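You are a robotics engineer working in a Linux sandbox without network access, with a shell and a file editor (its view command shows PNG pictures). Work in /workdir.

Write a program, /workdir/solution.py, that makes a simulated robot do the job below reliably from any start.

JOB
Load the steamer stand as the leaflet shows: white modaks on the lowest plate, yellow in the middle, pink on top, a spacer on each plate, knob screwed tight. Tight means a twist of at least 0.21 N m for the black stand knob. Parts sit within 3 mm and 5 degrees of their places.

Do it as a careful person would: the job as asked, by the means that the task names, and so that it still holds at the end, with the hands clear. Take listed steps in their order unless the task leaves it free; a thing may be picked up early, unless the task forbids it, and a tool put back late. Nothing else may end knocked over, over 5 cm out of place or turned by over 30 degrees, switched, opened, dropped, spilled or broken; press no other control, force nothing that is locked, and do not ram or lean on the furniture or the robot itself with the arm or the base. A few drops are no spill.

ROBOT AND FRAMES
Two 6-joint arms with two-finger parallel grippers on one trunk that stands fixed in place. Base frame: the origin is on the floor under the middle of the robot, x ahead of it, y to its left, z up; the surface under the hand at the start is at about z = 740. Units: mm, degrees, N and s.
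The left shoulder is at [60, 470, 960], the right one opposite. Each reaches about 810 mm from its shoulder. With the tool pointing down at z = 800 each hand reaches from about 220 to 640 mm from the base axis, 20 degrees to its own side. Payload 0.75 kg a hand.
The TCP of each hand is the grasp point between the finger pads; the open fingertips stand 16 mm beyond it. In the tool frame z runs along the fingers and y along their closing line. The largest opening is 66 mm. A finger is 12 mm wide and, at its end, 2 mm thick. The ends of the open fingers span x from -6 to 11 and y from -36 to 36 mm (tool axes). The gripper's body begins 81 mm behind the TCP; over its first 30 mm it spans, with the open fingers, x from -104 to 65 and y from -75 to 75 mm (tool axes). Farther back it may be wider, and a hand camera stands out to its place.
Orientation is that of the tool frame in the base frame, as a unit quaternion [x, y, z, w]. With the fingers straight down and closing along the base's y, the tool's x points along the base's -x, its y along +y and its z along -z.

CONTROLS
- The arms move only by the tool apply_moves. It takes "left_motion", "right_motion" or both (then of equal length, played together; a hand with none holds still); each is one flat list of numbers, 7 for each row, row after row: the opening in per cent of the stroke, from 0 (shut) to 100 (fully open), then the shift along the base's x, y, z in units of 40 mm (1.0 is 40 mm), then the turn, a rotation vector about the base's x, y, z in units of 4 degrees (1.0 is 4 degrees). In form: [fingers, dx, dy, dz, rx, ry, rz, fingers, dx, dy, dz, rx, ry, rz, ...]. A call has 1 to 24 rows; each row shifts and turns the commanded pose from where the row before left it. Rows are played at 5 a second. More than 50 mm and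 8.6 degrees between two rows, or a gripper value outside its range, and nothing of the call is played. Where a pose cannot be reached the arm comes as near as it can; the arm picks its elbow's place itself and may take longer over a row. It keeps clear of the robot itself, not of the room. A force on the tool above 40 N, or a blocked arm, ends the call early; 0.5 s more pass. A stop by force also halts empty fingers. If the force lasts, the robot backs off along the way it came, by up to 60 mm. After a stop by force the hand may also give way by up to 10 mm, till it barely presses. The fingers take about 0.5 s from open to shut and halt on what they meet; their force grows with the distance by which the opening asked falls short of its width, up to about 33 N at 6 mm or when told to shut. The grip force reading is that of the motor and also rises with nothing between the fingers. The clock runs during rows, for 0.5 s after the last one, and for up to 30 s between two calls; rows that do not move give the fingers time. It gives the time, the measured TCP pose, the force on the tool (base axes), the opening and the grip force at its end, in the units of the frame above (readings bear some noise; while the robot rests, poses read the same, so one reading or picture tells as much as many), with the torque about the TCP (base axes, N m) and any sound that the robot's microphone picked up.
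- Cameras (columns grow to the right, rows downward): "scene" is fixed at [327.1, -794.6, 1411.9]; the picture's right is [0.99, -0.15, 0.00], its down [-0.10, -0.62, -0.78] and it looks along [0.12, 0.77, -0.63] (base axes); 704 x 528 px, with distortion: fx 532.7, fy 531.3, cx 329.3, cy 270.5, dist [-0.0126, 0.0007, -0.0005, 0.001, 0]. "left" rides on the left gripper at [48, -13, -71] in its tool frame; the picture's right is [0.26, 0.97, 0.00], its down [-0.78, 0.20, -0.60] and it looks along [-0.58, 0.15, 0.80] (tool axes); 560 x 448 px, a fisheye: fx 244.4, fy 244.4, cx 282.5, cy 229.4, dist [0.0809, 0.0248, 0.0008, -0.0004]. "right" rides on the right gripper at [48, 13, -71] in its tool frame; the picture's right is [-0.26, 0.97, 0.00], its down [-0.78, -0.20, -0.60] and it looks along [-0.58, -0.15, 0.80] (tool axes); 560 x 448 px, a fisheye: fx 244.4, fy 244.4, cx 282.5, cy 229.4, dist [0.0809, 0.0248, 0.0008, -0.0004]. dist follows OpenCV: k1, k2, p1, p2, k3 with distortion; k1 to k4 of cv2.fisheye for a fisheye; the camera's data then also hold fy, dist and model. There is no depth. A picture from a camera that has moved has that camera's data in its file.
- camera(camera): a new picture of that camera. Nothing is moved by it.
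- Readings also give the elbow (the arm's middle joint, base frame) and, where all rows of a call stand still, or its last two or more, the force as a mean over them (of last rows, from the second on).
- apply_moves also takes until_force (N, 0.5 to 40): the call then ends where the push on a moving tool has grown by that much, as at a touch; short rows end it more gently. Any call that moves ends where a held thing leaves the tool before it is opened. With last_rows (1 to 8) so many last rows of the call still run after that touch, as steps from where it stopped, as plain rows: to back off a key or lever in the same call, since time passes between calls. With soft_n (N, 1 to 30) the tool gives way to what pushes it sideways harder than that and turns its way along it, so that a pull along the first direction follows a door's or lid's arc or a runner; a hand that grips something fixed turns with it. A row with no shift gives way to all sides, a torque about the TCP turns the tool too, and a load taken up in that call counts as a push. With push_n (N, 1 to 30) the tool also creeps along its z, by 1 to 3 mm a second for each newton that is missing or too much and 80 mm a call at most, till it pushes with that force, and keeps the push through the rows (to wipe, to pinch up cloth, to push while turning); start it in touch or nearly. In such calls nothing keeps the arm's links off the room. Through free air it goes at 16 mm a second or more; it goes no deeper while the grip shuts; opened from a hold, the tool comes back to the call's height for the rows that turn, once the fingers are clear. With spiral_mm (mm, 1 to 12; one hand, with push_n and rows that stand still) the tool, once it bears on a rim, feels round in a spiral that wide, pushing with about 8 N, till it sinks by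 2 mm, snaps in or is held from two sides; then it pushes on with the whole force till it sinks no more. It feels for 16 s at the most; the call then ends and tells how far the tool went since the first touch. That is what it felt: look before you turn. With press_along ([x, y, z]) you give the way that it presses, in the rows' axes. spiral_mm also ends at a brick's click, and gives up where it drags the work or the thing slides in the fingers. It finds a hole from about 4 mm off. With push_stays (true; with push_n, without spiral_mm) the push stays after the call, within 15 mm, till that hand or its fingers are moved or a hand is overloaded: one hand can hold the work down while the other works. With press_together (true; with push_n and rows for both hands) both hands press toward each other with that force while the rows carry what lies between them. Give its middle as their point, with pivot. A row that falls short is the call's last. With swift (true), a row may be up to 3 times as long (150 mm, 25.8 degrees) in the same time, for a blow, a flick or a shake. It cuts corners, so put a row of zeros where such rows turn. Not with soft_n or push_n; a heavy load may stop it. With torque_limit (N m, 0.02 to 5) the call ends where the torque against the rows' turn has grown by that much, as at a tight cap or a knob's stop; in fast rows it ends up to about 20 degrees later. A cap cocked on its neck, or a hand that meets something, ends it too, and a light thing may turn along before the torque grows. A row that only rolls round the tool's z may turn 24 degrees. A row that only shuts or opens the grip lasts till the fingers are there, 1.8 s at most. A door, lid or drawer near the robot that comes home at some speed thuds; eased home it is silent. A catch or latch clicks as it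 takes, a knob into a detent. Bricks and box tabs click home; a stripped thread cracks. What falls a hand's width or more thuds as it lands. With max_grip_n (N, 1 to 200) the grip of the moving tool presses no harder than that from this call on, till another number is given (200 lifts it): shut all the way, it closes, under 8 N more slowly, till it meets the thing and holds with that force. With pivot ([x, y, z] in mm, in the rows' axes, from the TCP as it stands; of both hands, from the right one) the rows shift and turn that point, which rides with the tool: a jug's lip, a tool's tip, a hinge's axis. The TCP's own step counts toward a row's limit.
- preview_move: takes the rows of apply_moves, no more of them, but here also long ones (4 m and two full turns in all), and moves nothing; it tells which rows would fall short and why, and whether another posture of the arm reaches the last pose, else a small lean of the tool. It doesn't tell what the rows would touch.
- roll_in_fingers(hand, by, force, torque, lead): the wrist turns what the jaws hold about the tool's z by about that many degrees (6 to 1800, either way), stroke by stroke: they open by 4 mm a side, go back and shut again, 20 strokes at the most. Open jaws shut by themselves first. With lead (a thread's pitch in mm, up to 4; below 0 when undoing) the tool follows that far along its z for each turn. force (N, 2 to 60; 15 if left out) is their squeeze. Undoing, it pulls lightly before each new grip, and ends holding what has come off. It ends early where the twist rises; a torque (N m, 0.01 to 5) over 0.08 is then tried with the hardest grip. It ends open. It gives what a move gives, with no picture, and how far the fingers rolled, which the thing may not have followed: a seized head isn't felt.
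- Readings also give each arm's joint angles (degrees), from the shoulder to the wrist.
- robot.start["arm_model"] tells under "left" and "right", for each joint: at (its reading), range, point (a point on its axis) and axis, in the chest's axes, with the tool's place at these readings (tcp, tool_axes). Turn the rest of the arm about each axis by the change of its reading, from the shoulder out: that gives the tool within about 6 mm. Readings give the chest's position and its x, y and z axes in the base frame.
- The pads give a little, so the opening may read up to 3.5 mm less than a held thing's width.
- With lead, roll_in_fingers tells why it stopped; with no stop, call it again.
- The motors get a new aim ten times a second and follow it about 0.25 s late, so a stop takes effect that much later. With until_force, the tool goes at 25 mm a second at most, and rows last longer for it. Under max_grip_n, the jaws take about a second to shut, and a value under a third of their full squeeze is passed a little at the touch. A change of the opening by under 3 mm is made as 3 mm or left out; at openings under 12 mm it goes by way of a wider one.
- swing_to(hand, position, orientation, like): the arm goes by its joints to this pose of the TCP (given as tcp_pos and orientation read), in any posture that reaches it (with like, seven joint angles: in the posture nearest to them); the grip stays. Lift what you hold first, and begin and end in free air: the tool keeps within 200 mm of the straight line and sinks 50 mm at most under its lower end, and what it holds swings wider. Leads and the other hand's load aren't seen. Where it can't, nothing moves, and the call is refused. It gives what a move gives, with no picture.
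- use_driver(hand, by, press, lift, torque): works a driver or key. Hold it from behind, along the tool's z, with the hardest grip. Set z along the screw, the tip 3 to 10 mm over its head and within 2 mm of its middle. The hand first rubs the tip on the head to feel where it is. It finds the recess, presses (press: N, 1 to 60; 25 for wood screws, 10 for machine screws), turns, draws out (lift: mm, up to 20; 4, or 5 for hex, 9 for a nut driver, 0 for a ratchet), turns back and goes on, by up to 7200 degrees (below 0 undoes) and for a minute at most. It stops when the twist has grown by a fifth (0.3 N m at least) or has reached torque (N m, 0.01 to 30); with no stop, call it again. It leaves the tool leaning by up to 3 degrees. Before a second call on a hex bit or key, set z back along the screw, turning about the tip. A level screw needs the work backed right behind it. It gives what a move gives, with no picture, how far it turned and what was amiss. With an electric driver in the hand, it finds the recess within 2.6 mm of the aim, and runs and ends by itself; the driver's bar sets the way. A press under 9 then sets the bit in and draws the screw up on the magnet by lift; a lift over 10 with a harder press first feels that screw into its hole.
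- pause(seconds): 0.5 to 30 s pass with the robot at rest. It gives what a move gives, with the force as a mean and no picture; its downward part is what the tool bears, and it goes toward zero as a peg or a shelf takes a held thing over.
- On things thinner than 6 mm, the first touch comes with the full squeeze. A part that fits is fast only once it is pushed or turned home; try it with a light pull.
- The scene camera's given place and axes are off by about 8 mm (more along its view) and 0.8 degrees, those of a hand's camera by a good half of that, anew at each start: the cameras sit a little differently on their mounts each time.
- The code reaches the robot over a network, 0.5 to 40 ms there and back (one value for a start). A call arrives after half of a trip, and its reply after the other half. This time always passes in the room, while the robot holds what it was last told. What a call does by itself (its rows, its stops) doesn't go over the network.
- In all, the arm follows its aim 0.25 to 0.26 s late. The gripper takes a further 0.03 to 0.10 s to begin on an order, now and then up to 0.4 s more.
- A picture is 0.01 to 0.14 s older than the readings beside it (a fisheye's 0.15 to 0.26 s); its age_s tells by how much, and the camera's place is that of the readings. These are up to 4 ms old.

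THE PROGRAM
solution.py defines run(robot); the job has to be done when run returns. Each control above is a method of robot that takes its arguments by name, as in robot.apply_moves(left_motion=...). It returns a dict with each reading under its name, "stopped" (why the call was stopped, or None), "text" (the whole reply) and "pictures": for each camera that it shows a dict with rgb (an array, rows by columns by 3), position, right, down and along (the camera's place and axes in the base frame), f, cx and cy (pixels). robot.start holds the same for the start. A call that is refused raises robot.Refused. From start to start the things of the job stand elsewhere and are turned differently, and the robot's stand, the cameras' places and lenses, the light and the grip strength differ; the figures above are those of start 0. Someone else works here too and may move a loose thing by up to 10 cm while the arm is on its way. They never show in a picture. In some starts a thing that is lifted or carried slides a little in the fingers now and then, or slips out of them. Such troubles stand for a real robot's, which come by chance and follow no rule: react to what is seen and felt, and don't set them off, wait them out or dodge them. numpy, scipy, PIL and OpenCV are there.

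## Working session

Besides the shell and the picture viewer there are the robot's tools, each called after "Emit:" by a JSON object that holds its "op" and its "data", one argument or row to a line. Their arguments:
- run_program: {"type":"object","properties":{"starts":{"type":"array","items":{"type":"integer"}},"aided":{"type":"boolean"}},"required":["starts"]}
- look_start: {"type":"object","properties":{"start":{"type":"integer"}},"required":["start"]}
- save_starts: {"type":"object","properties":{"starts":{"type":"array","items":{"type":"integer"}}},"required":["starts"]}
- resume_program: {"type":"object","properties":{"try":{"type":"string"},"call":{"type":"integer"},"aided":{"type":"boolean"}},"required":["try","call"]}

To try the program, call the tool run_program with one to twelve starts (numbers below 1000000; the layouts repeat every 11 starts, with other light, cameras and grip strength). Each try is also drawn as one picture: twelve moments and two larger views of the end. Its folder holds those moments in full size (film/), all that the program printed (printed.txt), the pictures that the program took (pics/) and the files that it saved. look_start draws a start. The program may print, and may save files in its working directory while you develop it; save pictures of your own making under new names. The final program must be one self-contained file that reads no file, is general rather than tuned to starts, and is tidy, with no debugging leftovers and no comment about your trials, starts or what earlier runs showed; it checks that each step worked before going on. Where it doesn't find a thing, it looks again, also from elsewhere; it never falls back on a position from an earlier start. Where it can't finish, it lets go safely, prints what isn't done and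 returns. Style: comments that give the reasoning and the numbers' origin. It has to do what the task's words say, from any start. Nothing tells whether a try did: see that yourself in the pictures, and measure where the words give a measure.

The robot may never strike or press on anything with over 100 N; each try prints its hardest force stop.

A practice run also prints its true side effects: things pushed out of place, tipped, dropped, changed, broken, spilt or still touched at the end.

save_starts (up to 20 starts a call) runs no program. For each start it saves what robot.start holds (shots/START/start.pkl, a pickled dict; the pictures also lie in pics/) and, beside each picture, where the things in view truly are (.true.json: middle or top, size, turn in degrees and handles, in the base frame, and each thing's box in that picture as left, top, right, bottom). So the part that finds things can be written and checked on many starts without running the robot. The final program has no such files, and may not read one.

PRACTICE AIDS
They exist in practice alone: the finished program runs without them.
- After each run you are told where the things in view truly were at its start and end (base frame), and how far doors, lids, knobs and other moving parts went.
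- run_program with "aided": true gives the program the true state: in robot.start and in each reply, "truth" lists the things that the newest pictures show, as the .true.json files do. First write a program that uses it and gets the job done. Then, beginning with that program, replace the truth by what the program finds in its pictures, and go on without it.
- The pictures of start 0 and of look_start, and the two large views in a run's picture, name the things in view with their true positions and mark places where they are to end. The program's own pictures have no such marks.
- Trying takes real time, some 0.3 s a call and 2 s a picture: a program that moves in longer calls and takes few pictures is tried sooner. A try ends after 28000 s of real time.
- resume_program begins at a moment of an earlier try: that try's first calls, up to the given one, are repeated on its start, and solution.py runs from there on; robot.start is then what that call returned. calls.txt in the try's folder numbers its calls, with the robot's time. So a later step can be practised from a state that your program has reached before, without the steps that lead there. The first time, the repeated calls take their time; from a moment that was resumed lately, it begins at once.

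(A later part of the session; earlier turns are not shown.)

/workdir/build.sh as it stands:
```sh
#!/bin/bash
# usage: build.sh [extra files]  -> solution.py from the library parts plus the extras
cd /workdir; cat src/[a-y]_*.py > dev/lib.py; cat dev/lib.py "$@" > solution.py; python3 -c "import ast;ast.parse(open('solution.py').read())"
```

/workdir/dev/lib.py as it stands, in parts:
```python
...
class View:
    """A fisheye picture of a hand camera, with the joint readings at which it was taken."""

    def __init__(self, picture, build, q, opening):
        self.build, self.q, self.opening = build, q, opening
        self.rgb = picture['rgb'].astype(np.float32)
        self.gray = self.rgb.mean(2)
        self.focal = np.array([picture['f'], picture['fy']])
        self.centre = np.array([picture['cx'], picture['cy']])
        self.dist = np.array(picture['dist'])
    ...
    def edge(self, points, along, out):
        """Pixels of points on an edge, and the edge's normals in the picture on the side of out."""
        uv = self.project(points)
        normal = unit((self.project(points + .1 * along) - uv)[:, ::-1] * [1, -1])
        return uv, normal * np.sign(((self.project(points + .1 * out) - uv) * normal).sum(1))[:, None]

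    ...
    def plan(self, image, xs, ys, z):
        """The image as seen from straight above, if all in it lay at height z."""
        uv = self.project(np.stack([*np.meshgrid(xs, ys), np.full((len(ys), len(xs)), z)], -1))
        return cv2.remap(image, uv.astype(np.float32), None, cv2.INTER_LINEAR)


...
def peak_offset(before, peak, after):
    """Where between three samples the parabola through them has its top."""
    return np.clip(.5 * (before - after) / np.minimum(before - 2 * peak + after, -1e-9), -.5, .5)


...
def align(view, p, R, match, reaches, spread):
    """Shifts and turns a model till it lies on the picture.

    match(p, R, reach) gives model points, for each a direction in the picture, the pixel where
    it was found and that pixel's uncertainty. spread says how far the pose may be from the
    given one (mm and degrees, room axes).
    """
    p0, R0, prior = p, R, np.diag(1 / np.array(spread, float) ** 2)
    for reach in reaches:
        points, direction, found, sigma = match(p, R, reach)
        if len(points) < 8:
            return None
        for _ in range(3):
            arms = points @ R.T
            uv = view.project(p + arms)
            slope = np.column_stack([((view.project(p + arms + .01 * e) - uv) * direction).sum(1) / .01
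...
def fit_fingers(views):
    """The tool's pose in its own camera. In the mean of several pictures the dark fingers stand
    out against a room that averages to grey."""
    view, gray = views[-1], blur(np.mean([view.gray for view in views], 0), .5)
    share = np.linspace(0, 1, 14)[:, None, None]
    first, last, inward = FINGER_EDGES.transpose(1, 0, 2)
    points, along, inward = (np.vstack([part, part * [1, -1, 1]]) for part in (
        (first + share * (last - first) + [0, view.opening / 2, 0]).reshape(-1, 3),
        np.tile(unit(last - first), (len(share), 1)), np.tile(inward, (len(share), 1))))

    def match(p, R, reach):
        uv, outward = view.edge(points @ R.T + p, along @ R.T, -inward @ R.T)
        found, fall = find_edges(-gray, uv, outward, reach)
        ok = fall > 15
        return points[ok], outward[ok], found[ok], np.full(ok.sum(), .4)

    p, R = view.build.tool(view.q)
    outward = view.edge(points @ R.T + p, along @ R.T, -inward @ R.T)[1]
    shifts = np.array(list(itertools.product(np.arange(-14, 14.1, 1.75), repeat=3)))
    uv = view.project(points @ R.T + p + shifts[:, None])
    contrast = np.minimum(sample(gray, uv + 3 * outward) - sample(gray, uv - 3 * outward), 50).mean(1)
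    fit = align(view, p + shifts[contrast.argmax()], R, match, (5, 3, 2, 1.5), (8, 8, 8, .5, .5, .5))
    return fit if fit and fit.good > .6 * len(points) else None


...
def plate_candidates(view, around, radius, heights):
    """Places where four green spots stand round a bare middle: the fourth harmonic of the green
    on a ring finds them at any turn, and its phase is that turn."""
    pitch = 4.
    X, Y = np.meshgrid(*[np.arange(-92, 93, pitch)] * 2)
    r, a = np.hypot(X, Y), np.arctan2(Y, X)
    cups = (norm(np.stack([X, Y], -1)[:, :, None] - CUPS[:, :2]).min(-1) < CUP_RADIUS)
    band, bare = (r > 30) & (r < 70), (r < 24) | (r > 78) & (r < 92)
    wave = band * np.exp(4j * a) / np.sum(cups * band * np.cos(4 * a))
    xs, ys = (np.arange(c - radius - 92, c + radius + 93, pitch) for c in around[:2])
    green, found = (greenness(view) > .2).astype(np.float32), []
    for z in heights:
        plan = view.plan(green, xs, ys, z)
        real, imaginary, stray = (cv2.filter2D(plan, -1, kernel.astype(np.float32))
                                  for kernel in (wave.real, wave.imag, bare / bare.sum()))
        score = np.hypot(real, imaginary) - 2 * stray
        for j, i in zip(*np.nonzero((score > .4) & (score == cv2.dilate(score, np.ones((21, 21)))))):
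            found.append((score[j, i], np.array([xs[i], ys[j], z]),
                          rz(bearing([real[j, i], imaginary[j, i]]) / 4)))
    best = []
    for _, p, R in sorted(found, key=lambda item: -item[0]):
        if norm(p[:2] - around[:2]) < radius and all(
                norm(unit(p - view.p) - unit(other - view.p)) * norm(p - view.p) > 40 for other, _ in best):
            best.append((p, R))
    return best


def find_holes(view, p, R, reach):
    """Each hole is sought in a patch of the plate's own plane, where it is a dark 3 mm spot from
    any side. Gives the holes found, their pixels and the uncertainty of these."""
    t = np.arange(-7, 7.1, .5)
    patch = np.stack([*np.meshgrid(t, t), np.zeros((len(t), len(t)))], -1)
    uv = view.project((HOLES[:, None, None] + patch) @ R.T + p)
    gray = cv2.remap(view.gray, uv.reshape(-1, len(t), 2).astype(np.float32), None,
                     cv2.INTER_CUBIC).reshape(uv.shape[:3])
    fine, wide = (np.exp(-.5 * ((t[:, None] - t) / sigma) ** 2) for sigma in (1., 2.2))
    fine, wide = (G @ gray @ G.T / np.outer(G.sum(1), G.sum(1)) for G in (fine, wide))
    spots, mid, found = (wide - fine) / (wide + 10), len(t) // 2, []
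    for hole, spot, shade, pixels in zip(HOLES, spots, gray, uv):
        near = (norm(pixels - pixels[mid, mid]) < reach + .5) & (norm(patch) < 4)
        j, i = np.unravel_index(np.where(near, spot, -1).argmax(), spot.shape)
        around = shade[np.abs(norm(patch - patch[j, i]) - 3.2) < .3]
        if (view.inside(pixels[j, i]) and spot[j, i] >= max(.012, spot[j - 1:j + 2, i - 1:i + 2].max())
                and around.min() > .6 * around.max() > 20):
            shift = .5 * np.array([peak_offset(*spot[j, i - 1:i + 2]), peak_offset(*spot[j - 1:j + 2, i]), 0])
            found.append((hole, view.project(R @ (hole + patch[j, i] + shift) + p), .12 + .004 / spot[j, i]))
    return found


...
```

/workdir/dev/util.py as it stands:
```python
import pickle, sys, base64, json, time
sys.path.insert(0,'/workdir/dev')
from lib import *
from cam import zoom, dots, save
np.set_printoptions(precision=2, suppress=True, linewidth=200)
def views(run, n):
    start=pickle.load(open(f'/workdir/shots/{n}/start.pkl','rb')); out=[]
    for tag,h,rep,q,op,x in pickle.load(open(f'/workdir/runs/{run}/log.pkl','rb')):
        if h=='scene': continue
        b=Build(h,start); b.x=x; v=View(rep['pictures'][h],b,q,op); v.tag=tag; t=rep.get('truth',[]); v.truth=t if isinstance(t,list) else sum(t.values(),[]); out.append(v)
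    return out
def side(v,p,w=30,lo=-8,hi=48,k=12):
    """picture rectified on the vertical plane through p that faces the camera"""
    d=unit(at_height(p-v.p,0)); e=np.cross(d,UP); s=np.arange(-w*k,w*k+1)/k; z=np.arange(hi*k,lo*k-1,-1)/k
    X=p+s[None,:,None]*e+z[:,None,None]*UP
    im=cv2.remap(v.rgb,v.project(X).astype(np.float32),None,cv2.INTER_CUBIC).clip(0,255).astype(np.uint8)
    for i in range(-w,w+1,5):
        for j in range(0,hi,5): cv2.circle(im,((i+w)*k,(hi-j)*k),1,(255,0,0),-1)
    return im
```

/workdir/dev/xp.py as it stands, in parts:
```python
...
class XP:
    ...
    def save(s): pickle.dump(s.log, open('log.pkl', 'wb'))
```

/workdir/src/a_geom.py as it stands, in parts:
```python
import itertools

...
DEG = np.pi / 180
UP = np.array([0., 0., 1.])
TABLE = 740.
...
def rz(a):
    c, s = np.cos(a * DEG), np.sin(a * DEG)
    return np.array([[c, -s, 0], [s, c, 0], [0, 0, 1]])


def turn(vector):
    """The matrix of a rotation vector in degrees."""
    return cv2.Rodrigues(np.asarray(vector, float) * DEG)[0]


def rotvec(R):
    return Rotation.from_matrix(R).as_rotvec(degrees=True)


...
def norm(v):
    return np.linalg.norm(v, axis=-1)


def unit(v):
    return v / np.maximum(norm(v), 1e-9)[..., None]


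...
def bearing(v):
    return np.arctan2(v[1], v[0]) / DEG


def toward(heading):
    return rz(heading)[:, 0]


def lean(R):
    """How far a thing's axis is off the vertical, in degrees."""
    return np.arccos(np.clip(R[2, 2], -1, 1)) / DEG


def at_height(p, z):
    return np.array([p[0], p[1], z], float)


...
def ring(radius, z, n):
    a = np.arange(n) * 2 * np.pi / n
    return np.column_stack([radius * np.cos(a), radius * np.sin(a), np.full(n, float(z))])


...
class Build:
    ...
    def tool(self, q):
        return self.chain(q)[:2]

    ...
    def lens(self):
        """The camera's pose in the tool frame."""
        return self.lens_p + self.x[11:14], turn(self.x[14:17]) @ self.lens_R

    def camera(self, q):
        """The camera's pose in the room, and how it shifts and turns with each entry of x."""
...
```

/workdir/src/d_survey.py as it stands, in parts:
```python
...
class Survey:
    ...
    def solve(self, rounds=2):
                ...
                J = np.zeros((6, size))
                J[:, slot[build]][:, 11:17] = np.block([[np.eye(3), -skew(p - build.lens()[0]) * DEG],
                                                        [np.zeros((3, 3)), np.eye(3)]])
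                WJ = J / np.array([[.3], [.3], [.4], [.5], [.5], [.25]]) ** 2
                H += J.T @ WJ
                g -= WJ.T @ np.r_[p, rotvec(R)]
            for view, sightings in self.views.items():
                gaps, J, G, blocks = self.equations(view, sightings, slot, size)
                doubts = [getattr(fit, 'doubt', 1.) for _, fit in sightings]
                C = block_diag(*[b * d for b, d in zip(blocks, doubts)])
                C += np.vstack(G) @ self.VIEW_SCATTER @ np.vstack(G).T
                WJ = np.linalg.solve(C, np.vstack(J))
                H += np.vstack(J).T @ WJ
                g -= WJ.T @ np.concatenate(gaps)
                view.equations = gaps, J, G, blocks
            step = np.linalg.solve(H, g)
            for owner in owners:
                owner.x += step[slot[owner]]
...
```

View /workdir/v/m.png

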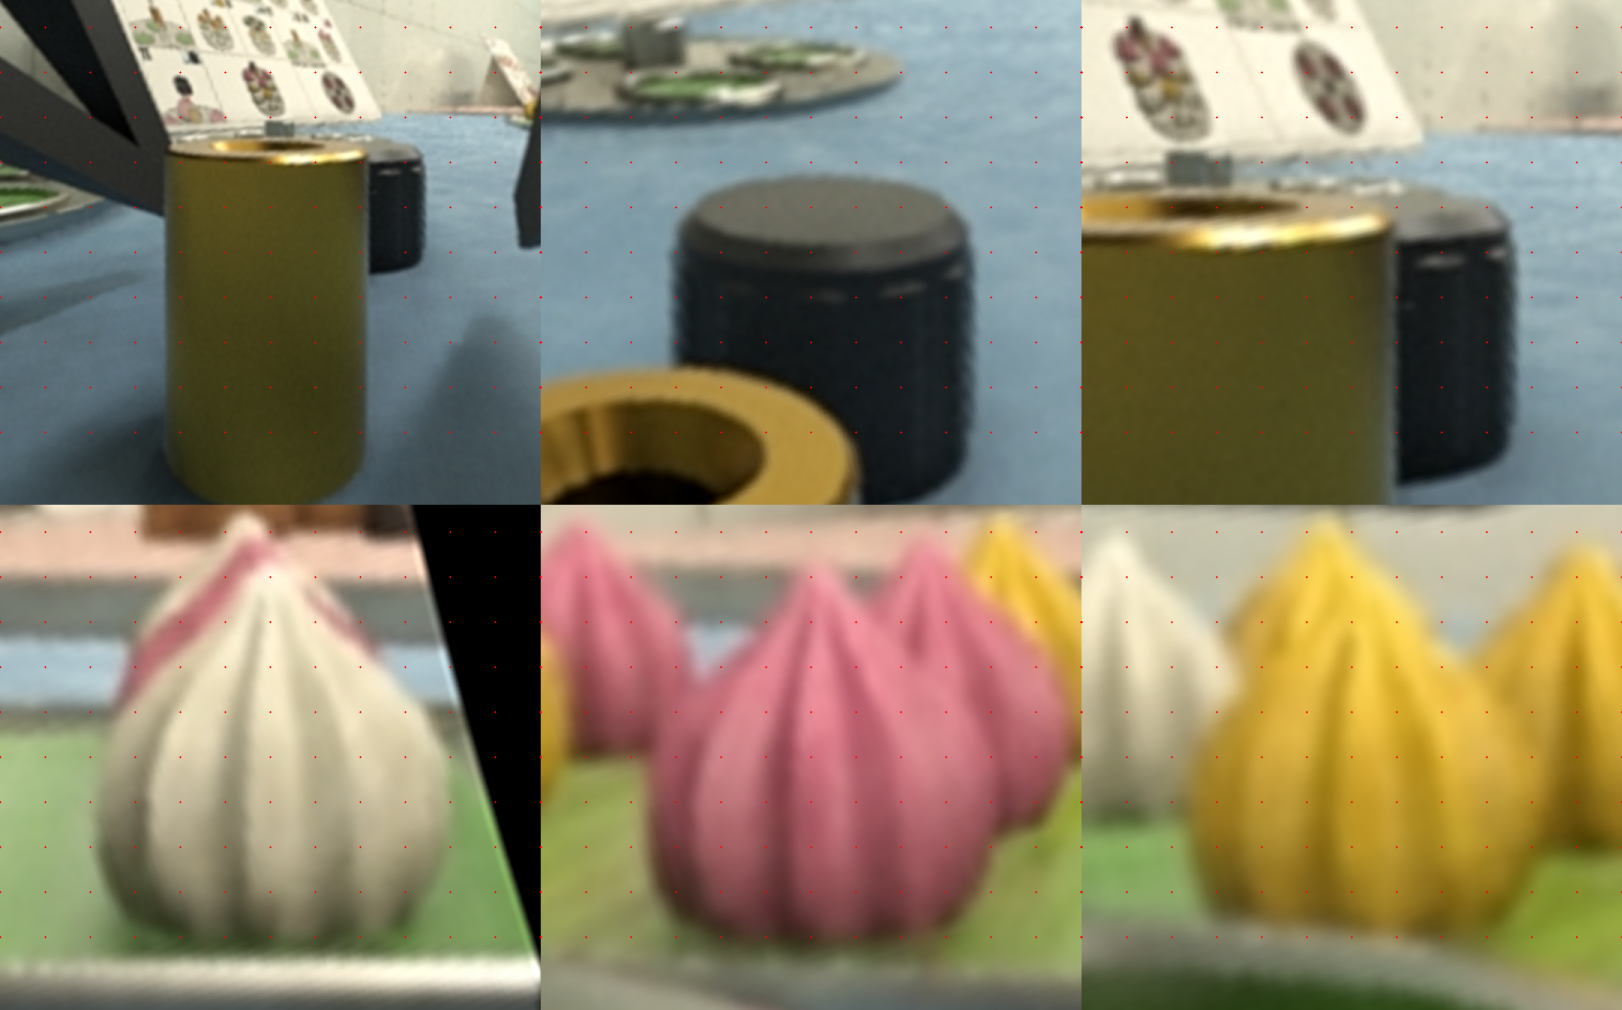

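```bash
cd /workdir && cat > src/c_view.py <<'E'


# ------------------------------------------------------------------ pictures

def blur(image, sigma):
    return cv2.GaussianBlur(image, (0, 0), sigma)


def ramp(x, nought, one):
    return np.clip((x - nought) / (one - nought), 0, 1)


def sample(image, uv):
    return map_coordinates(image, [uv[..., 1], uv[..., 0]], order=1, mode='nearest')


def peak_offset(before, peak, after):
    """Where between three samples the parabola through them has its top."""
    return np.clip(.5 * (before - after) / np.minimum(before - 2 * peak + after, -1e-9), -.5, .5)


class View:
    """A fisheye picture of a hand camera, with the joint readings at which it was taken."""

    def __init__(self, picture, build, q, opening):
        self.build, self.q, self.opening = build, q, opening
        self.rgb = picture['rgb'].astype(np.float32)
        self.gray = self.rgb.mean(2)
        self.focal = np.array([picture['f'], picture['fy']])
        self.centre = np.array([picture['cx'], picture['cy']])
        self.dist = np.array(picture['dist'])
        self.place()

    def place(self):
        self.p, self.R = self.build.camera(self.q)[:2]

    @functools.cached_property
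    def colours(self):
        """For each colour a map from 0 to 1. They go by log(R/G) and log(B/G), which light and
        shade leave alone: table -.2 and .1, leaf -.4 and -1, white and steel .05 and -.15,
        yellow .25 and -1.4, pink .65 and .2, brass .15 and -.8; a colour cast adds about .1."""
        rgb = blur(self.rgb, .7)
        red, blue = (np.log((rgb[..., k] + 4) / (rgb[..., 1] + 4)) for k in (0, 2))
        table = ramp(blue - red, 0, .2) * ramp(rgb[..., 2], 30, 50)
        light = rgb.max(2) / np.median(np.r_[rgb[..., 2][table > .9], np.full(3000, 140)])
        brass = ramp(red, -.2, .03) * ramp(blue, -.2, -.55)
        return {'table': table,
                'leaf': ramp(red, -.1, -.3) * ramp(blue, -.25, -.7),
                'white': (ramp(red, -.3, -.06) * ramp(red, .45, .2) * ramp(red - blue, -.15, .08)
                          * ramp(blue, -.85, -.5) * ramp(light, .4, .6)),
                'yellow': ramp(red, -.25, .15) * ramp(blue, -.4, -1),
                'pink': ramp(red, .1, .5) * ramp(blue, -.7, -.3),
                'brass': brass,
                'black': ramp(light, .85, .5) * ramp(blue, -.55, -.25) * (1 - table * ramp(light, .3, .55))}

    def project(self, X):
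        X = (X - self.p) @ self.R
        r = np.hypot(X[..., 0], X[..., 1]) + 1e-9
        angle = np.arctan2(r, X[..., 2])
        radius = angle * np.polyval([*self.dist[::-1], 1], np.minimum(angle, 1.6) ** 2)
        return X[..., :2] * (radius / r)[..., None] * self.focal + self.centre

    def edge(self, points, along, out):
        """Pixels of points on an edge, and the edge's normals in the picture on the side of out."""
        uv = self.project(points)
        normal = unit((self.project(points + .1 * along) - uv)[:, ::-1] * [1, -1])
        return uv, normal * np.sign(((self.project(points + .1 * out) - uv) * normal).sum(1))[:, None]

    def shows(self, points):
        """Whether points lie in the lens's circle and are not behind a finger."""
        uv, (p, R), eye = self.project(points), self.build.tool(self.q), self.build.lens()[0]
        rays = (points - p) @ R - eye
        steps = np.minimum(np.arange(16, 125, 2.), norm(rays)[..., None] - 2)
        x, y, z = np.moveaxis(eye + unit(rays)[..., None, :] * steps[..., None], -1, 0)
        y, back = np.abs(y) - self.opening / 2, 16 - z
        wedge = (back > -1) & (y < 4 + .42 * back) & (x > -3.5 - .35 * back) & (x < 10 + .22 * back)
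        knuckle = (y < 31) & (np.hypot(x - 15, back - 66) < 19)
        hidden = ((wedge | knuckle) & (y > .1 * back - .7) | (back > 95) & (x < 22)).any(-1)
        return (~hidden & np.all((uv > 4) & (uv < np.array(self.gray.shape[::-1]) - 5), -1)
                & (norm((uv - self.centre) / self.focal) < 1.12))

    def warp(self, image, points):
        return cv2.remap(image, self.project(points).astype(np.float32), None, cv2.INTER_LINEAR)

    def plan(self, image, xs, ys, z):
        """The image as seen from straight above, if all in it lay at height z."""
        return self.warp(image, np.stack([*np.meshgrid(xs, ys), np.full((len(ys), len(xs)), z)], -1))


def find_edges(cue, uv, outward, reach):
    """Looks along each normal for the steepest fall of the cue, or in a colour picture for the
    steepest change; gives the places and the falls."""
    s = np.arange(-reach - 1.5, reach + 1.6, .5)
    profile = cv2.remap(cue, (uv[:, None] + outward[:, None] * s[:, None]).astype(np.float32), None,
                        cv2.INTER_LINEAR, borderMode=cv2.BORDER_REPLICATE)
    fall = profile[:, :-4] - profile[:, 4:]
    fall = norm(fall) if fall.ndim == 3 else fall
    i, k = np.arange(len(uv)), 1 + (fall[:, 1:-1] * (1 - .3 * (s[3:-3] / reach) ** 2)).argmax(1)
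    offset = s[k + 2] + .5 * peak_offset(fall[i, k - 1], fall[i, k], fall[i, k + 1])
    is_peak = (fall[i, k] >= fall[i, k - 1]) & (fall[i, k] >= fall[i, k + 1])
    return uv + outward * offset[:, None], fall[i, k] * is_peak


def peaks(score, least, width):
    """Row and column of each local top of a map, the highest first."""
    found = np.argwhere((score > least) & (score == cv2.dilate(score, np.ones((width, width)))))
    return found[np.argsort(-score[tuple(found.T)])]


class Fit:
    """A thing's pose as one view shows it, kept in the camera's frame. good tells which of the
    matches agree with it."""

    def __init__(self, view, p, R, covariance, good):
        self.view, self.good, self.doubt = view, good, 1.
        self.local_p, self.local_R = (p - view.p) @ view.R, view.R.T @ R
        axes = np.kron(np.eye(2), view.R)
        self.covariance = axes.T @ covariance @ axes

    def pose(self):
        self.view.place()
        return self.view.p + self.view.R @ self.local_p, self.view.R @ self.local_R

    def in_tool(self):
        lens_p, lens_R = self.view.build.lens()
        return lens_p + lens_R @ self.local_p, lens_R @ self.local_R

    def scatter(self):
        """The pose's covariance in the room's axes."""
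        axes = np.kron(np.eye(2), self.view.R)
        return axes @ self.covariance @ axes.T


def spread(*deviations, axes=np.eye(3)):
    """The covariance of a pose: mm along and degrees about the given axes."""
    axes = np.kron(np.eye(2), axes)
    return axes @ np.diag(np.square(deviations, dtype=float)) @ axes.T


def align(view, p, R, prior, match, reaches, swell=1e-3):
    """Shifts and turns a model till it lies on the picture.

    match(p, R, reach) gives model points, for each a direction in the picture, the pixel where
    it was found and that pixel's uncertainty. prior is the covariance of the given pose. Blur
    may swell or shrink a whole outline by about swell pixels; that is fitted too, lest it pass
    for a change of distance.
    """
    p0, R0, prior, grown = p, R, np.linalg.inv(block_diag(prior, swell ** 2)), 0.
    for reach in reaches:
        points, direction, found, sigma = match(p, R, reach)
        if len(points) < 8:
            return None
        for _ in range(3):
            arms = points @ R.T
            uv = view.project(p + arms)
            slope = np.column_stack([((view.project(p + arms + .01 * e) - uv) * direction).sum(1) / .01
                                     for e in np.eye(3)])
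            J = np.column_stack([slope, np.cross(arms, slope) * DEG, np.ones(len(uv))]) / sigma[:, None]
            gap = ((found - uv) * direction).sum(1) - grown
            weight = 1 / (1 + (gap / np.maximum(1.5 * sigma, reach / 3)) ** 2)
            information = J.T @ (J * weight[:, None]) + prior
            step = np.linalg.solve(information, J.T @ (weight * gap / sigma)
                                   + prior @ np.r_[p0 - p, rotvec(R0 @ R.T), -grown])
            p, R, grown = p + step[:3], turn(step[3:6]) @ R, grown + step[6]
    return Fit(view, p, R, np.linalg.inv(information)[:6, :6], np.abs(gap) < 2 * sigma)


# ------------------------------------------------------------------- fingers
# Three edges of the finger on the +y side, with the jaws shut, as triangulated from pictures at
# several openings: first point, last point and a direction that leads into the finger.

FINGER_EDGES = np.array([[[8.6, 3.9, 13], [13.5, 13.6, -10], [-1, 0, 0]],
                         [[-2.9, .7, 13], [-11, 3, -10], [.3, 1, 0]],
                         [[0, .45, 16], [6, .45, 16], [0, 1, -.5]]])


def fit_fingers(views):
    """The tool's pose in its own camera. In the mean of several pictures the dark fingers stand
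    out against a room that averages to grey."""
    view, gray = views[-1], blur(np.mean([view.gray for view in views], 0), .5)
    share = np.linspace(0, 1, 14)[:, None, None]
    first, last, inward = FINGER_EDGES.transpose(1, 0, 2)
    points, along, inward = (np.vstack([part, part * [1, -1, 1]]) for part in (
        (first + share * (last - first) + [0, view.opening / 2, 0]).reshape(-1, 3),
        np.tile(unit(last - first), (len(share), 1)), np.tile(inward, (len(share), 1))))

    def match(p, R, reach):
        uv, outward = view.edge(points @ R.T + p, along @ R.T, -inward @ R.T)
        found, fall = find_edges(-gray, uv, outward, reach)
        ok = fall > 12
        return points[ok], outward[ok], found[ok], np.full(ok.sum(), .4)

    view.place()
    p, R = view.build.tool(view.q)
    outward = view.edge(points @ R.T + p, along @ R.T, -inward @ R.T)[1]
    shifts = np.array(list(itertools.product(np.arange(-14, 14.1, 1.75), repeat=3)))
    uv = view.project(points @ R.T + p + shifts[:, None])
    contrast = np.minimum(sample(gray, uv + 3 * outward) - sample(gray, uv - 3 * outward), 50).mean(1)
    fit = align(view, p + shifts[contrast.argmax()], R, spread(8, 8, 8, .5, .5, .5), match, (5, 3, 2, 1.5))
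    return fit if fit and fit.good.sum() > .6 * len(points) else None


# --------------------------------------------------------------------- parts
# Every part is round about its own z, with its origin in the middle of its underside. Outlines
# are (radius, height) pairs, measured in close pictures.

class Kind:
    def __init__(self, name, colour, outline, weight, floor=TABLE):
        self.name, self.colour, self.weight, self.floor = name, colour, weight, floor
        self.radius, self.height = np.max(outline, 0)
        self.middle = UP * self.height / 2
        self.cloud = np.vstack([ring(r, z, 48) for r, z in outline])


MODAK_OUTLINE = [(12.5, 0), (15, 2), (17, 5), (18.4, 9), (18.8, 14), (18.2, 19), (16.5, 23.5), (1.2, 40)]
TRAY_FLOOR = TABLE + 4
MODAKS = [Kind(colour + ' modak', colour, MODAK_OUTLINE, .03, TRAY_FLOOR) for colour in ('white', 'yellow', 'pink')]
PLATE = Kind('plate', 'leaf', [(81, 0), (81, 7), (10.5, 20)], .12)
SPACER = Kind('spacer', 'brass', [(11, 0), (11, 31.3), (10.3, 32)], .07)
KNOB = Kind('knob', 'black', [(15.5, 0), (16.2, 1), (16.2, 21), (13.5, 24.5)], .03)
STAND = Kind('stand', 'white', [(70, 0), (70, 8)], 1.)

# A plate's x runs through one of its four leaf-lined cups; between them lie rows of steam holes.
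PLATE_FACE, CUP_RADIUS, CUP_RIM = 4., 21.9, 3.2
CUPS = ring(50., PLATE_FACE, 4)
HOLES = np.array([r * toward(45 + 90 * k + side) + PLATE_FACE * UP for k in range(4)
                  for r, side in ((28, 0), (40, 0), (52, 0), (72, 0), (64, 6.875), (64, -6.875))])
ROD_RADIUS, ROD_TOP, BOSS_TOP = 4., TABLE + 200, TABLE + 30


def silhouette(view, kind, p, R, n=64):
    """Points round a part's outline (its own frame), their pixels and outward normals."""
    rays = kind.cloud - (view.p - p) @ R
    ahead = unit(rays.mean(0))
    flat = rays @ np.linalg.svd(ahead[None])[2][1:].T / (rays @ ahead)[:, None]
    loop = cv2.convexHull(flat.astype(np.float32), returnPoints=False)[:, 0]
    loop = np.r_[loop, loop[0]]
    length = np.r_[0, np.cumsum(norm(np.diff(flat[loop], axis=0)))]
    points, onward = (np.column_stack([np.interp((np.arange(n) + shift) / n * length[-1], length, c)
                                       for c in kind.cloud[loop].T]) for shift in (.5, .7))
    return points, *view.edge(points @ R.T + p, (onward - points) @ R.T, (points - kind.middle) @ R.T)


def fit_solid(view, kind, p, R, prior, reach=5.):
    """Fits a part's outline, which may be reach mm off: first to its colour, then to the plain
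    edges. share is the part of the visible outline that fits, fill how much inside it has the
    right colour."""
    cue, scale = view.colours[kind.colour], view.focal[0] / norm(p + R @ kind.middle - view.p)

    def match(p, R, reach):
        points, uv, outward = silhouette(view, kind, p, R)
        coarse = reach > 2.5
        found, fall = find_edges(cue if coarse else view.rgb, uv, outward, reach)
        ok = (view.shows(points @ R.T + p) & (fall > (.15 if coarse else 12))
              & (sample(cue, found - 2.5 * outward) > .4))
        return points[ok], outward[ok], found[ok], np.full(ok.sum(), .45 + .15 * scale)

    first = max(reach * scale, 3)
    fit = align(view, p, R, prior, match, (first, first, max(first / 2, 3), 3, 2.5, 2), .5)
    if fit:
        p, R = fit.pose()
        points = silhouette(view, kind, p, R)[0]
        inner = np.vstack([kind.middle + (points - kind.middle) * k for k in (.4, .8)]) @ R.T + p
        fit.seen = view.shows(points @ R.T + p).mean()
        fit.share = fit.good.sum() / max(fit.seen * len(points), 1)
        fit.fill = np.average(sample(cue, view.project(inner)), weights=view.shows(inner) + 1e-6)
    return fit


def spots(view, kind, around, radius, pitch=2.5):
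    """Places where a patch of the part's colour and size stands free."""
    size, z = kind.radius + kind.height / 5, kind.floor + kind.height / 2
    t = np.arange(-int(size / pitch) - 5, int(size / pitch) + 6) * pitch
    r = np.hypot(t, t[:, None])
    disc, rim = r < .9 * kind.radius, (r > size + 2) & (r < size + 12)
    xs, ys = (np.arange(c - radius - t[-1], c + radius + t[-1], pitch) for c in around[:2])
    score = cv2.filter2D(view.plan(view.colours[kind.colour], xs, ys, z), -1,
                         (disc / disc.sum() - rim / rim.sum()).astype(np.float32))
    places = [np.array([xs[i], ys[j], kind.floor]) for j, i in peaks(score, .4, len(t) // 2)]
    return [p for p in places if norm(p[:2] - around[:2]) < radius and view.shows(p + kind.middle)]


def plate_candidates(view, around, radius, heights, pitch=4.):
    """Places where four green spots stand round a bare middle: the fourth harmonic of the green
    on a ring finds them at any turn, and its phase is that turn."""
    X, Y = np.meshgrid(*[np.arange(-92, 93, pitch)] * 2)
    r, a = np.hypot(X, Y), np.arctan2(Y, X)
    cups = norm(np.stack([X, Y], -1)[:, :, None] - CUPS[:, :2]).min(-1) < CUP_RADIUS
    band, bare = (r > 30) & (r < 70), (r < 24) | (r > 78) & (r < 92)
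    wave = band * np.exp(4j * a) / np.sum(cups * band * np.cos(4 * a))
    xs, ys = (np.arange(c - radius - 92, c + radius + 93, pitch) for c in around[:2])
    found, best = [], []
    for z in heights:
        plan = view.plan(view.colours['leaf'], xs, ys, z + PLATE_FACE + CUP_RIM)
        real, imaginary, stray = (cv2.filter2D(plan, -1, kernel.astype(np.float32))
                                  for kernel in (wave.real, wave.imag, bare / bare.sum()))
        score = np.hypot(real, imaginary) - 2 * stray
        found += [(score[j, i], np.array([xs[i], ys[j], z]), rz(bearing([real[j, i], imaginary[j, i]]) / 4))
                  for j, i in peaks(score, .4, 21)]
    for _, p, R in sorted(found, key=lambda item: -item[0]):
        if norm(p[:2] - around[:2]) < radius and all(
                norm(unit(p - view.p) - unit(other - view.p)) * norm(p - view.p) > 40 for other, _ in best):
            best.append((p, R))
    return best


def find_holes(view, p, R, reach):
    """Each hole is sought in a patch of the plate's own plane, where it is a dark 3 mm spot from
    any side, up to reach pixels or half as many mm off. Gives the holes found, their pixels and
    the uncertainty of these."""
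    t = np.arange(-7, 7.1, .5)
    patch = np.stack([*np.meshgrid(t, t), np.zeros((len(t), len(t)))], -1)
    holes = HOLES[view.shows(HOLES @ R.T + p)]
    if not len(holes):
        return []
    uv = view.project((holes[:, None, None] + patch) @ R.T + p)
    gray = cv2.remap(view.gray, uv.reshape(-1, len(t), 2).astype(np.float32), None,
                     cv2.INTER_CUBIC).reshape(uv.shape[:3])
    fine, wide = (np.exp(-.5 * ((t[:, None] - t) / sigma) ** 2) for sigma in (1., 2.2))
    fine, wide = (G @ gray @ G.T / np.outer(G.sum(1), G.sum(1)) for G in (fine, wide))
    darks, mid, found = (wide - fine) / (wide + 10), len(t) // 2, []
    for hole, dark, shade, pixels in zip(holes, darks, gray, uv):
        near = (norm(pixels - pixels[mid, mid]) < reach + .5) & (norm(patch) < 4) | (norm(patch) < reach / 2)
        j, i = np.unravel_index(np.where(near, dark, -1).argmax(), dark.shape)
        around = shade[np.abs(norm(patch - patch[j, i]) - 3.2) < .3]
        if dark[j, i] >= max(.012, dark[j - 1:j + 2, i - 1:i + 2].max()) and around.min() > .6 * around.max() > 20:
            shift = .5 * np.array([peak_offset(*dark[j, i - 1:i + 2]), peak_offset(*dark[j - 1:j + 2, i]), 0])
            size = norm(pixels[mid, mid + 1] - pixels[mid, mid]) + norm(pixels[mid + 1, mid] - pixels[mid, mid])
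            found.append((hole, view.project(R @ (hole + patch[j, i] + shift) + p),
                          np.hypot(.12 + .004 / dark[j, i], .06 * size)))
    return found


def fit_plate(view, p, R, prior, reach=10.):
    """The cups' outlines, which may be reach pixels off, bring the model close; the holes, found
    to 0.2 px, make it exact. holes counts those that fit."""
    green, radial = view.colours['leaf'], np.tile(ring(1, 0, 36), (4, 1))
    rims, holes = np.repeat(CUPS, 36, 0) + CUP_RIM * UP + CUP_RADIUS * radial, []

    def match(p, R, reach):
        uv, outward = view.edge(rims @ R.T + p, np.cross(UP, radial) @ R.T, radial @ R.T)
        found, fall = find_edges(green, uv, outward, reach)
        ok = (view.shows(rims @ R.T + p) & (fall > .15) & (sample(green, found - 2 * outward) > .5)
              & (sample(view.gray, found + 2.5 * outward) > 40))
        holes[:] = find_holes(view, p, R, reach) if reach < 4 else []
        blurred = .4 + .4 * view.focal[0] / norm(rims[ok] @ R.T + p - view.p)
        points = [rims[ok]] + [[hole, hole] for hole, _, _ in holes]
        direction = [outward[ok]] + [np.eye(2)] * len(holes)
        found = [found[ok]] + [[spot, spot] for _, spot, _ in holes]
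        sigma = [blurred * (1 if len(holes) < 5 else 5)] + [[s, s] for _, _, s in holes]
        return np.vstack(points), np.vstack(direction), np.vstack(found), np.concatenate(sigma)

    fit = align(view, p, R, prior, match, (reach, max(reach * .6, 4), max(reach * .3, 4), 3.5, 2.5, 2, 1.5))
    if fit:
        fit.holes = fit.good[len(fit.good) - 2 * len(holes):].reshape(-1, 2).all(1).sum()
    return fit


def sight_rod(view, p, low, reach=10., pitch=.2):
    """The upright plane through the camera in which the rod stands, as (normal, offset), or None.
    The chrome takes any colour, so it is told by two long edges its width apart."""
    view.place()
    across = np.cross(UP, unit(at_height(p - view.p, 0)))
    s, width = np.arange(-reach - 6, reach + 6, pitch), int(2 * ROD_RADIUS / pitch)
    axis = at_height(p, 0) + np.arange(low, ROD_TOP - 1.5, .7)[:, None] * UP
    rows = axis[view.shows(axis + 6 * across) & view.shows(axis - 6 * across)]
    if len(rows) < 10:
        return None
    strip = cv2.GaussianBlur(view.warp(view.rgb, rows[:, None] + s[:, None] * across), (0, 0), 1.2, sigmaY=3)
    edges = np.sqrt(norm(np.gradient(strip, axis=1))).mean(0) ** 2
    score = np.sqrt(edges[:-width] * edges[width:])
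    k = 1 + score[1:-1].argmax()
    if score[k] < 1.3 * score[np.abs(np.arange(len(score)) - k) > 1.5 / pitch].max():
        return None
    centre = p + across * (s[k] + ROD_RADIUS + pitch * peak_offset(*score[k - 1:k + 2]))
    normal = np.cross(UP, unit(at_height(centre - view.p, 0)))[:2]
    return normal, normal @ centre[:2]
E
sed -i 's/^import itertools/import functools\nimport itertools/' src/a_geom.py
python3 - <<'E'
s=open('/workdir/src/d_survey.py').read()
s=s.replace("doubts = [getattr(fit, 'doubt', 1.) for _, fit in sightings]\n                C = block_diag(*[b * d for b, d in zip(blocks, doubts)])","C = block_diag(*[block * fit.doubt for block, (_, fit) in zip(blocks, sightings)])")
open('/workdir/src/d_survey.py','w').write(s)
E
./build.sh; cat > dev/t18.py <<'E'
from util import *
V=views('012_start0',0); T={v.tag:v for v in V}
W=lambda c: rz(.93215)@np.array(c,float)+[-1.77,-.42,0]
# rod
S=[]
for v in V[2:7]+[T['plate_seated'],T['plate_off']]:
    for low in (850,890,926):
        t=time.time(); r=sight_rod(v,np.array([350,-33,0.]),low)
        print(v.tag,low,None if r is None else (round(bearing(r[0]),1),round(r[1]-r[0]@[353.75,-29.64],2)),'%.3f'%(time.time()-t))
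        if r and low==850 and v.tag=='tip': S.append(r)
A=np.array([s[0] for s in S]); b=np.array([s[1] for s in S]); c=np.linalg.lstsq(A,b,rcond=None)[0]; print(c,A@c-b)
# plate in hand
v=T['plate_above']; p,R=plate_candidates(v,W([435,147,0]),100,[740])[0]; f=fit_plate(v,p,R,spread(20,20,5,2,2,10)); print(f.pose()[0],lean(f.pose()[1]),f.holes,np.sqrt(np.diag(f.scatter())))
P=f.pose()
for tag in ('plate_at','plate_shut'):
    t=time.time(); f=fit_plate(T[tag],*P,spread(3,3,3,2,2,8),14); print(tag,f.pose()[0],rotvec(f.pose()[1]),f.holes,np.sqrt(np.diag(f.scatter())),time.time()-t)
H=f.in_tool()
for tag in ('plate_shut','plate_over','plate_aligned','plate_on','plate_seated'):
    v=T[tag]; p,R=v.build.tool(v.q); f=fit_plate(v,p+R@H[0],R@H[1],spread(3,3,3,4,4,8),14); print(tag,f.in_tool()[0],rotvec(f.in_tool()[1]@H[1].T),f.holes,f.pose()[0],lean(f.pose()[1]))
P=f.pose()
for tag in ('plate_free','plate_off'):
    f=fit_plate(T[tag],*P,spread(3,3,3,2,2,8),14); print(tag,f.pose()[0],rotvec(f.pose()[1]),f.holes)
# masks
ims=[]
for v in (V[0],T['plate_above'],T['plate_shut']):
    uv=np.stack(np.meshgrid(np.arange(0,560,4.),np.arange(0,448,4.)),-1); m=(uv-v.centre)/v.focal; an=np.linspace(0,1.5,300); a=np.interp(norm(m),an*np.polyval([*v.dist[::-1],1],an**2),an)
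    d=np.concatenate([unit(m)*np.sin(a)[...,None],np.cos(a)[...,None]],-1)@v.R.T; ok=v.shows(v.p+300*d); im=v.rgb.astype(np.uint8)
    for u,w in uv[~ok].astype(int): im[w,u]=(255,0,0)
    ims.append(im)
save('/workdir/v/m.png',np.hstack(ims))
E
cd dev && python3 t18.py
```

```text
tip 850 (np.float64(93.9), np.float64(0.05)) 0.004
tip 890 (np.float64(93.9), np.float64(0.09)) 0.002
tip 926 (np.float64(93.9), np.float64(0.1)) 0.001
tip 850 (np.float64(56.5), np.float64(0.28)) 0.002
tip 890 (np.float64(56.5), np.float64(0.33)) 0.002
tip 926 (np.float64(56.7), np.float64(0.64)) 0.001
tip 850 (np.float64(76.5), np.float64(0.09)) 0.002
tip 890 (np.float64(76.5), np.float64(0.13)) 0.001
tip 926 (np.float64(76.5), np.float64(0.07)) 0.001
tip 850 (np.float64(82.6), np.float64(0.52)) 0.002
tip 890 (np.float64(82.6), np.float64(0.53)) 0.001
tip 926 None 0.001
tip 850 (np.float64(63.4), np.float64(0.1)) 0.002
tip 890 (np.float64(63.4), np.float64(0.19)) 0.001
tip 926 (np.float64(63.4), np.float64(0.15)) 0.001
plate_seated 850 (np.float64(77.1), np.float64(-0.41)) 0.002
plate_seated 890 (np.float64(77.1), np.float64(-0.39)) 0.001
plate_seated 926 None 0.000
plate_off 850 (np.float64(73.2), np.float64(-0.09)) 0.002
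plate_off 890 (np.float64(73.2), np.float64(0.01)) 0.001
plate_off 926 (np.float64(73.3), np.float64(0.24)) 0.001
[353.86 -29.45] [ 0.13 -0.06  0.12 -0.31  0.12]
[432.9  152.87 739.74] 0.13885334065228228 15 [0.05 0.08 0.09 0.07 0.06 0.04]
plate_at [431.96 153.17 739.83] [ -0.05   0.03 -32.07] 11 [0.03 0.03 0.05 0.07 0.06 0.09] 0.0460662841796875
plate_shut [431.62 153.72 739.92] [  0.01   0.03 -32.26] 16 [0.02 0.03 0.03 0.03 0.05 0.05] 0.04491686820983887
plate_shut [18.13  0.06 15.62] [-0.  0. -0.] 16 [431.62 153.72 739.92] 0.03317909313699224
plate_over [18.41  0.17 15.63] [-0.16  0.13 -0.02] 14 [354.09 -27.43 966.77] 0.2233945294631134
plate_aligned [18.38  0.17 15.63] [-0.12  0.09 -0.01] 15 [353.26 -29.11 943.08] 0.49731133363560825
plate_on [18.38  0.16 15.64] [-0.15  0.1  -0.01] 13 [353.69 -28.45 928.47] 1.1489800219792008
plate_seated [18.68  0.24 15.1 ] [-0.91  1.83 -0.31] 14 [354.05 -30.78 770.13] 0.30704356892654494
plate_free [353.94 -30.39 770.44] [-0.08  0.26 80.86] 10
plate_off [353.96 -30.95 770.44] [-0.24  0.53 80.82] 24
```

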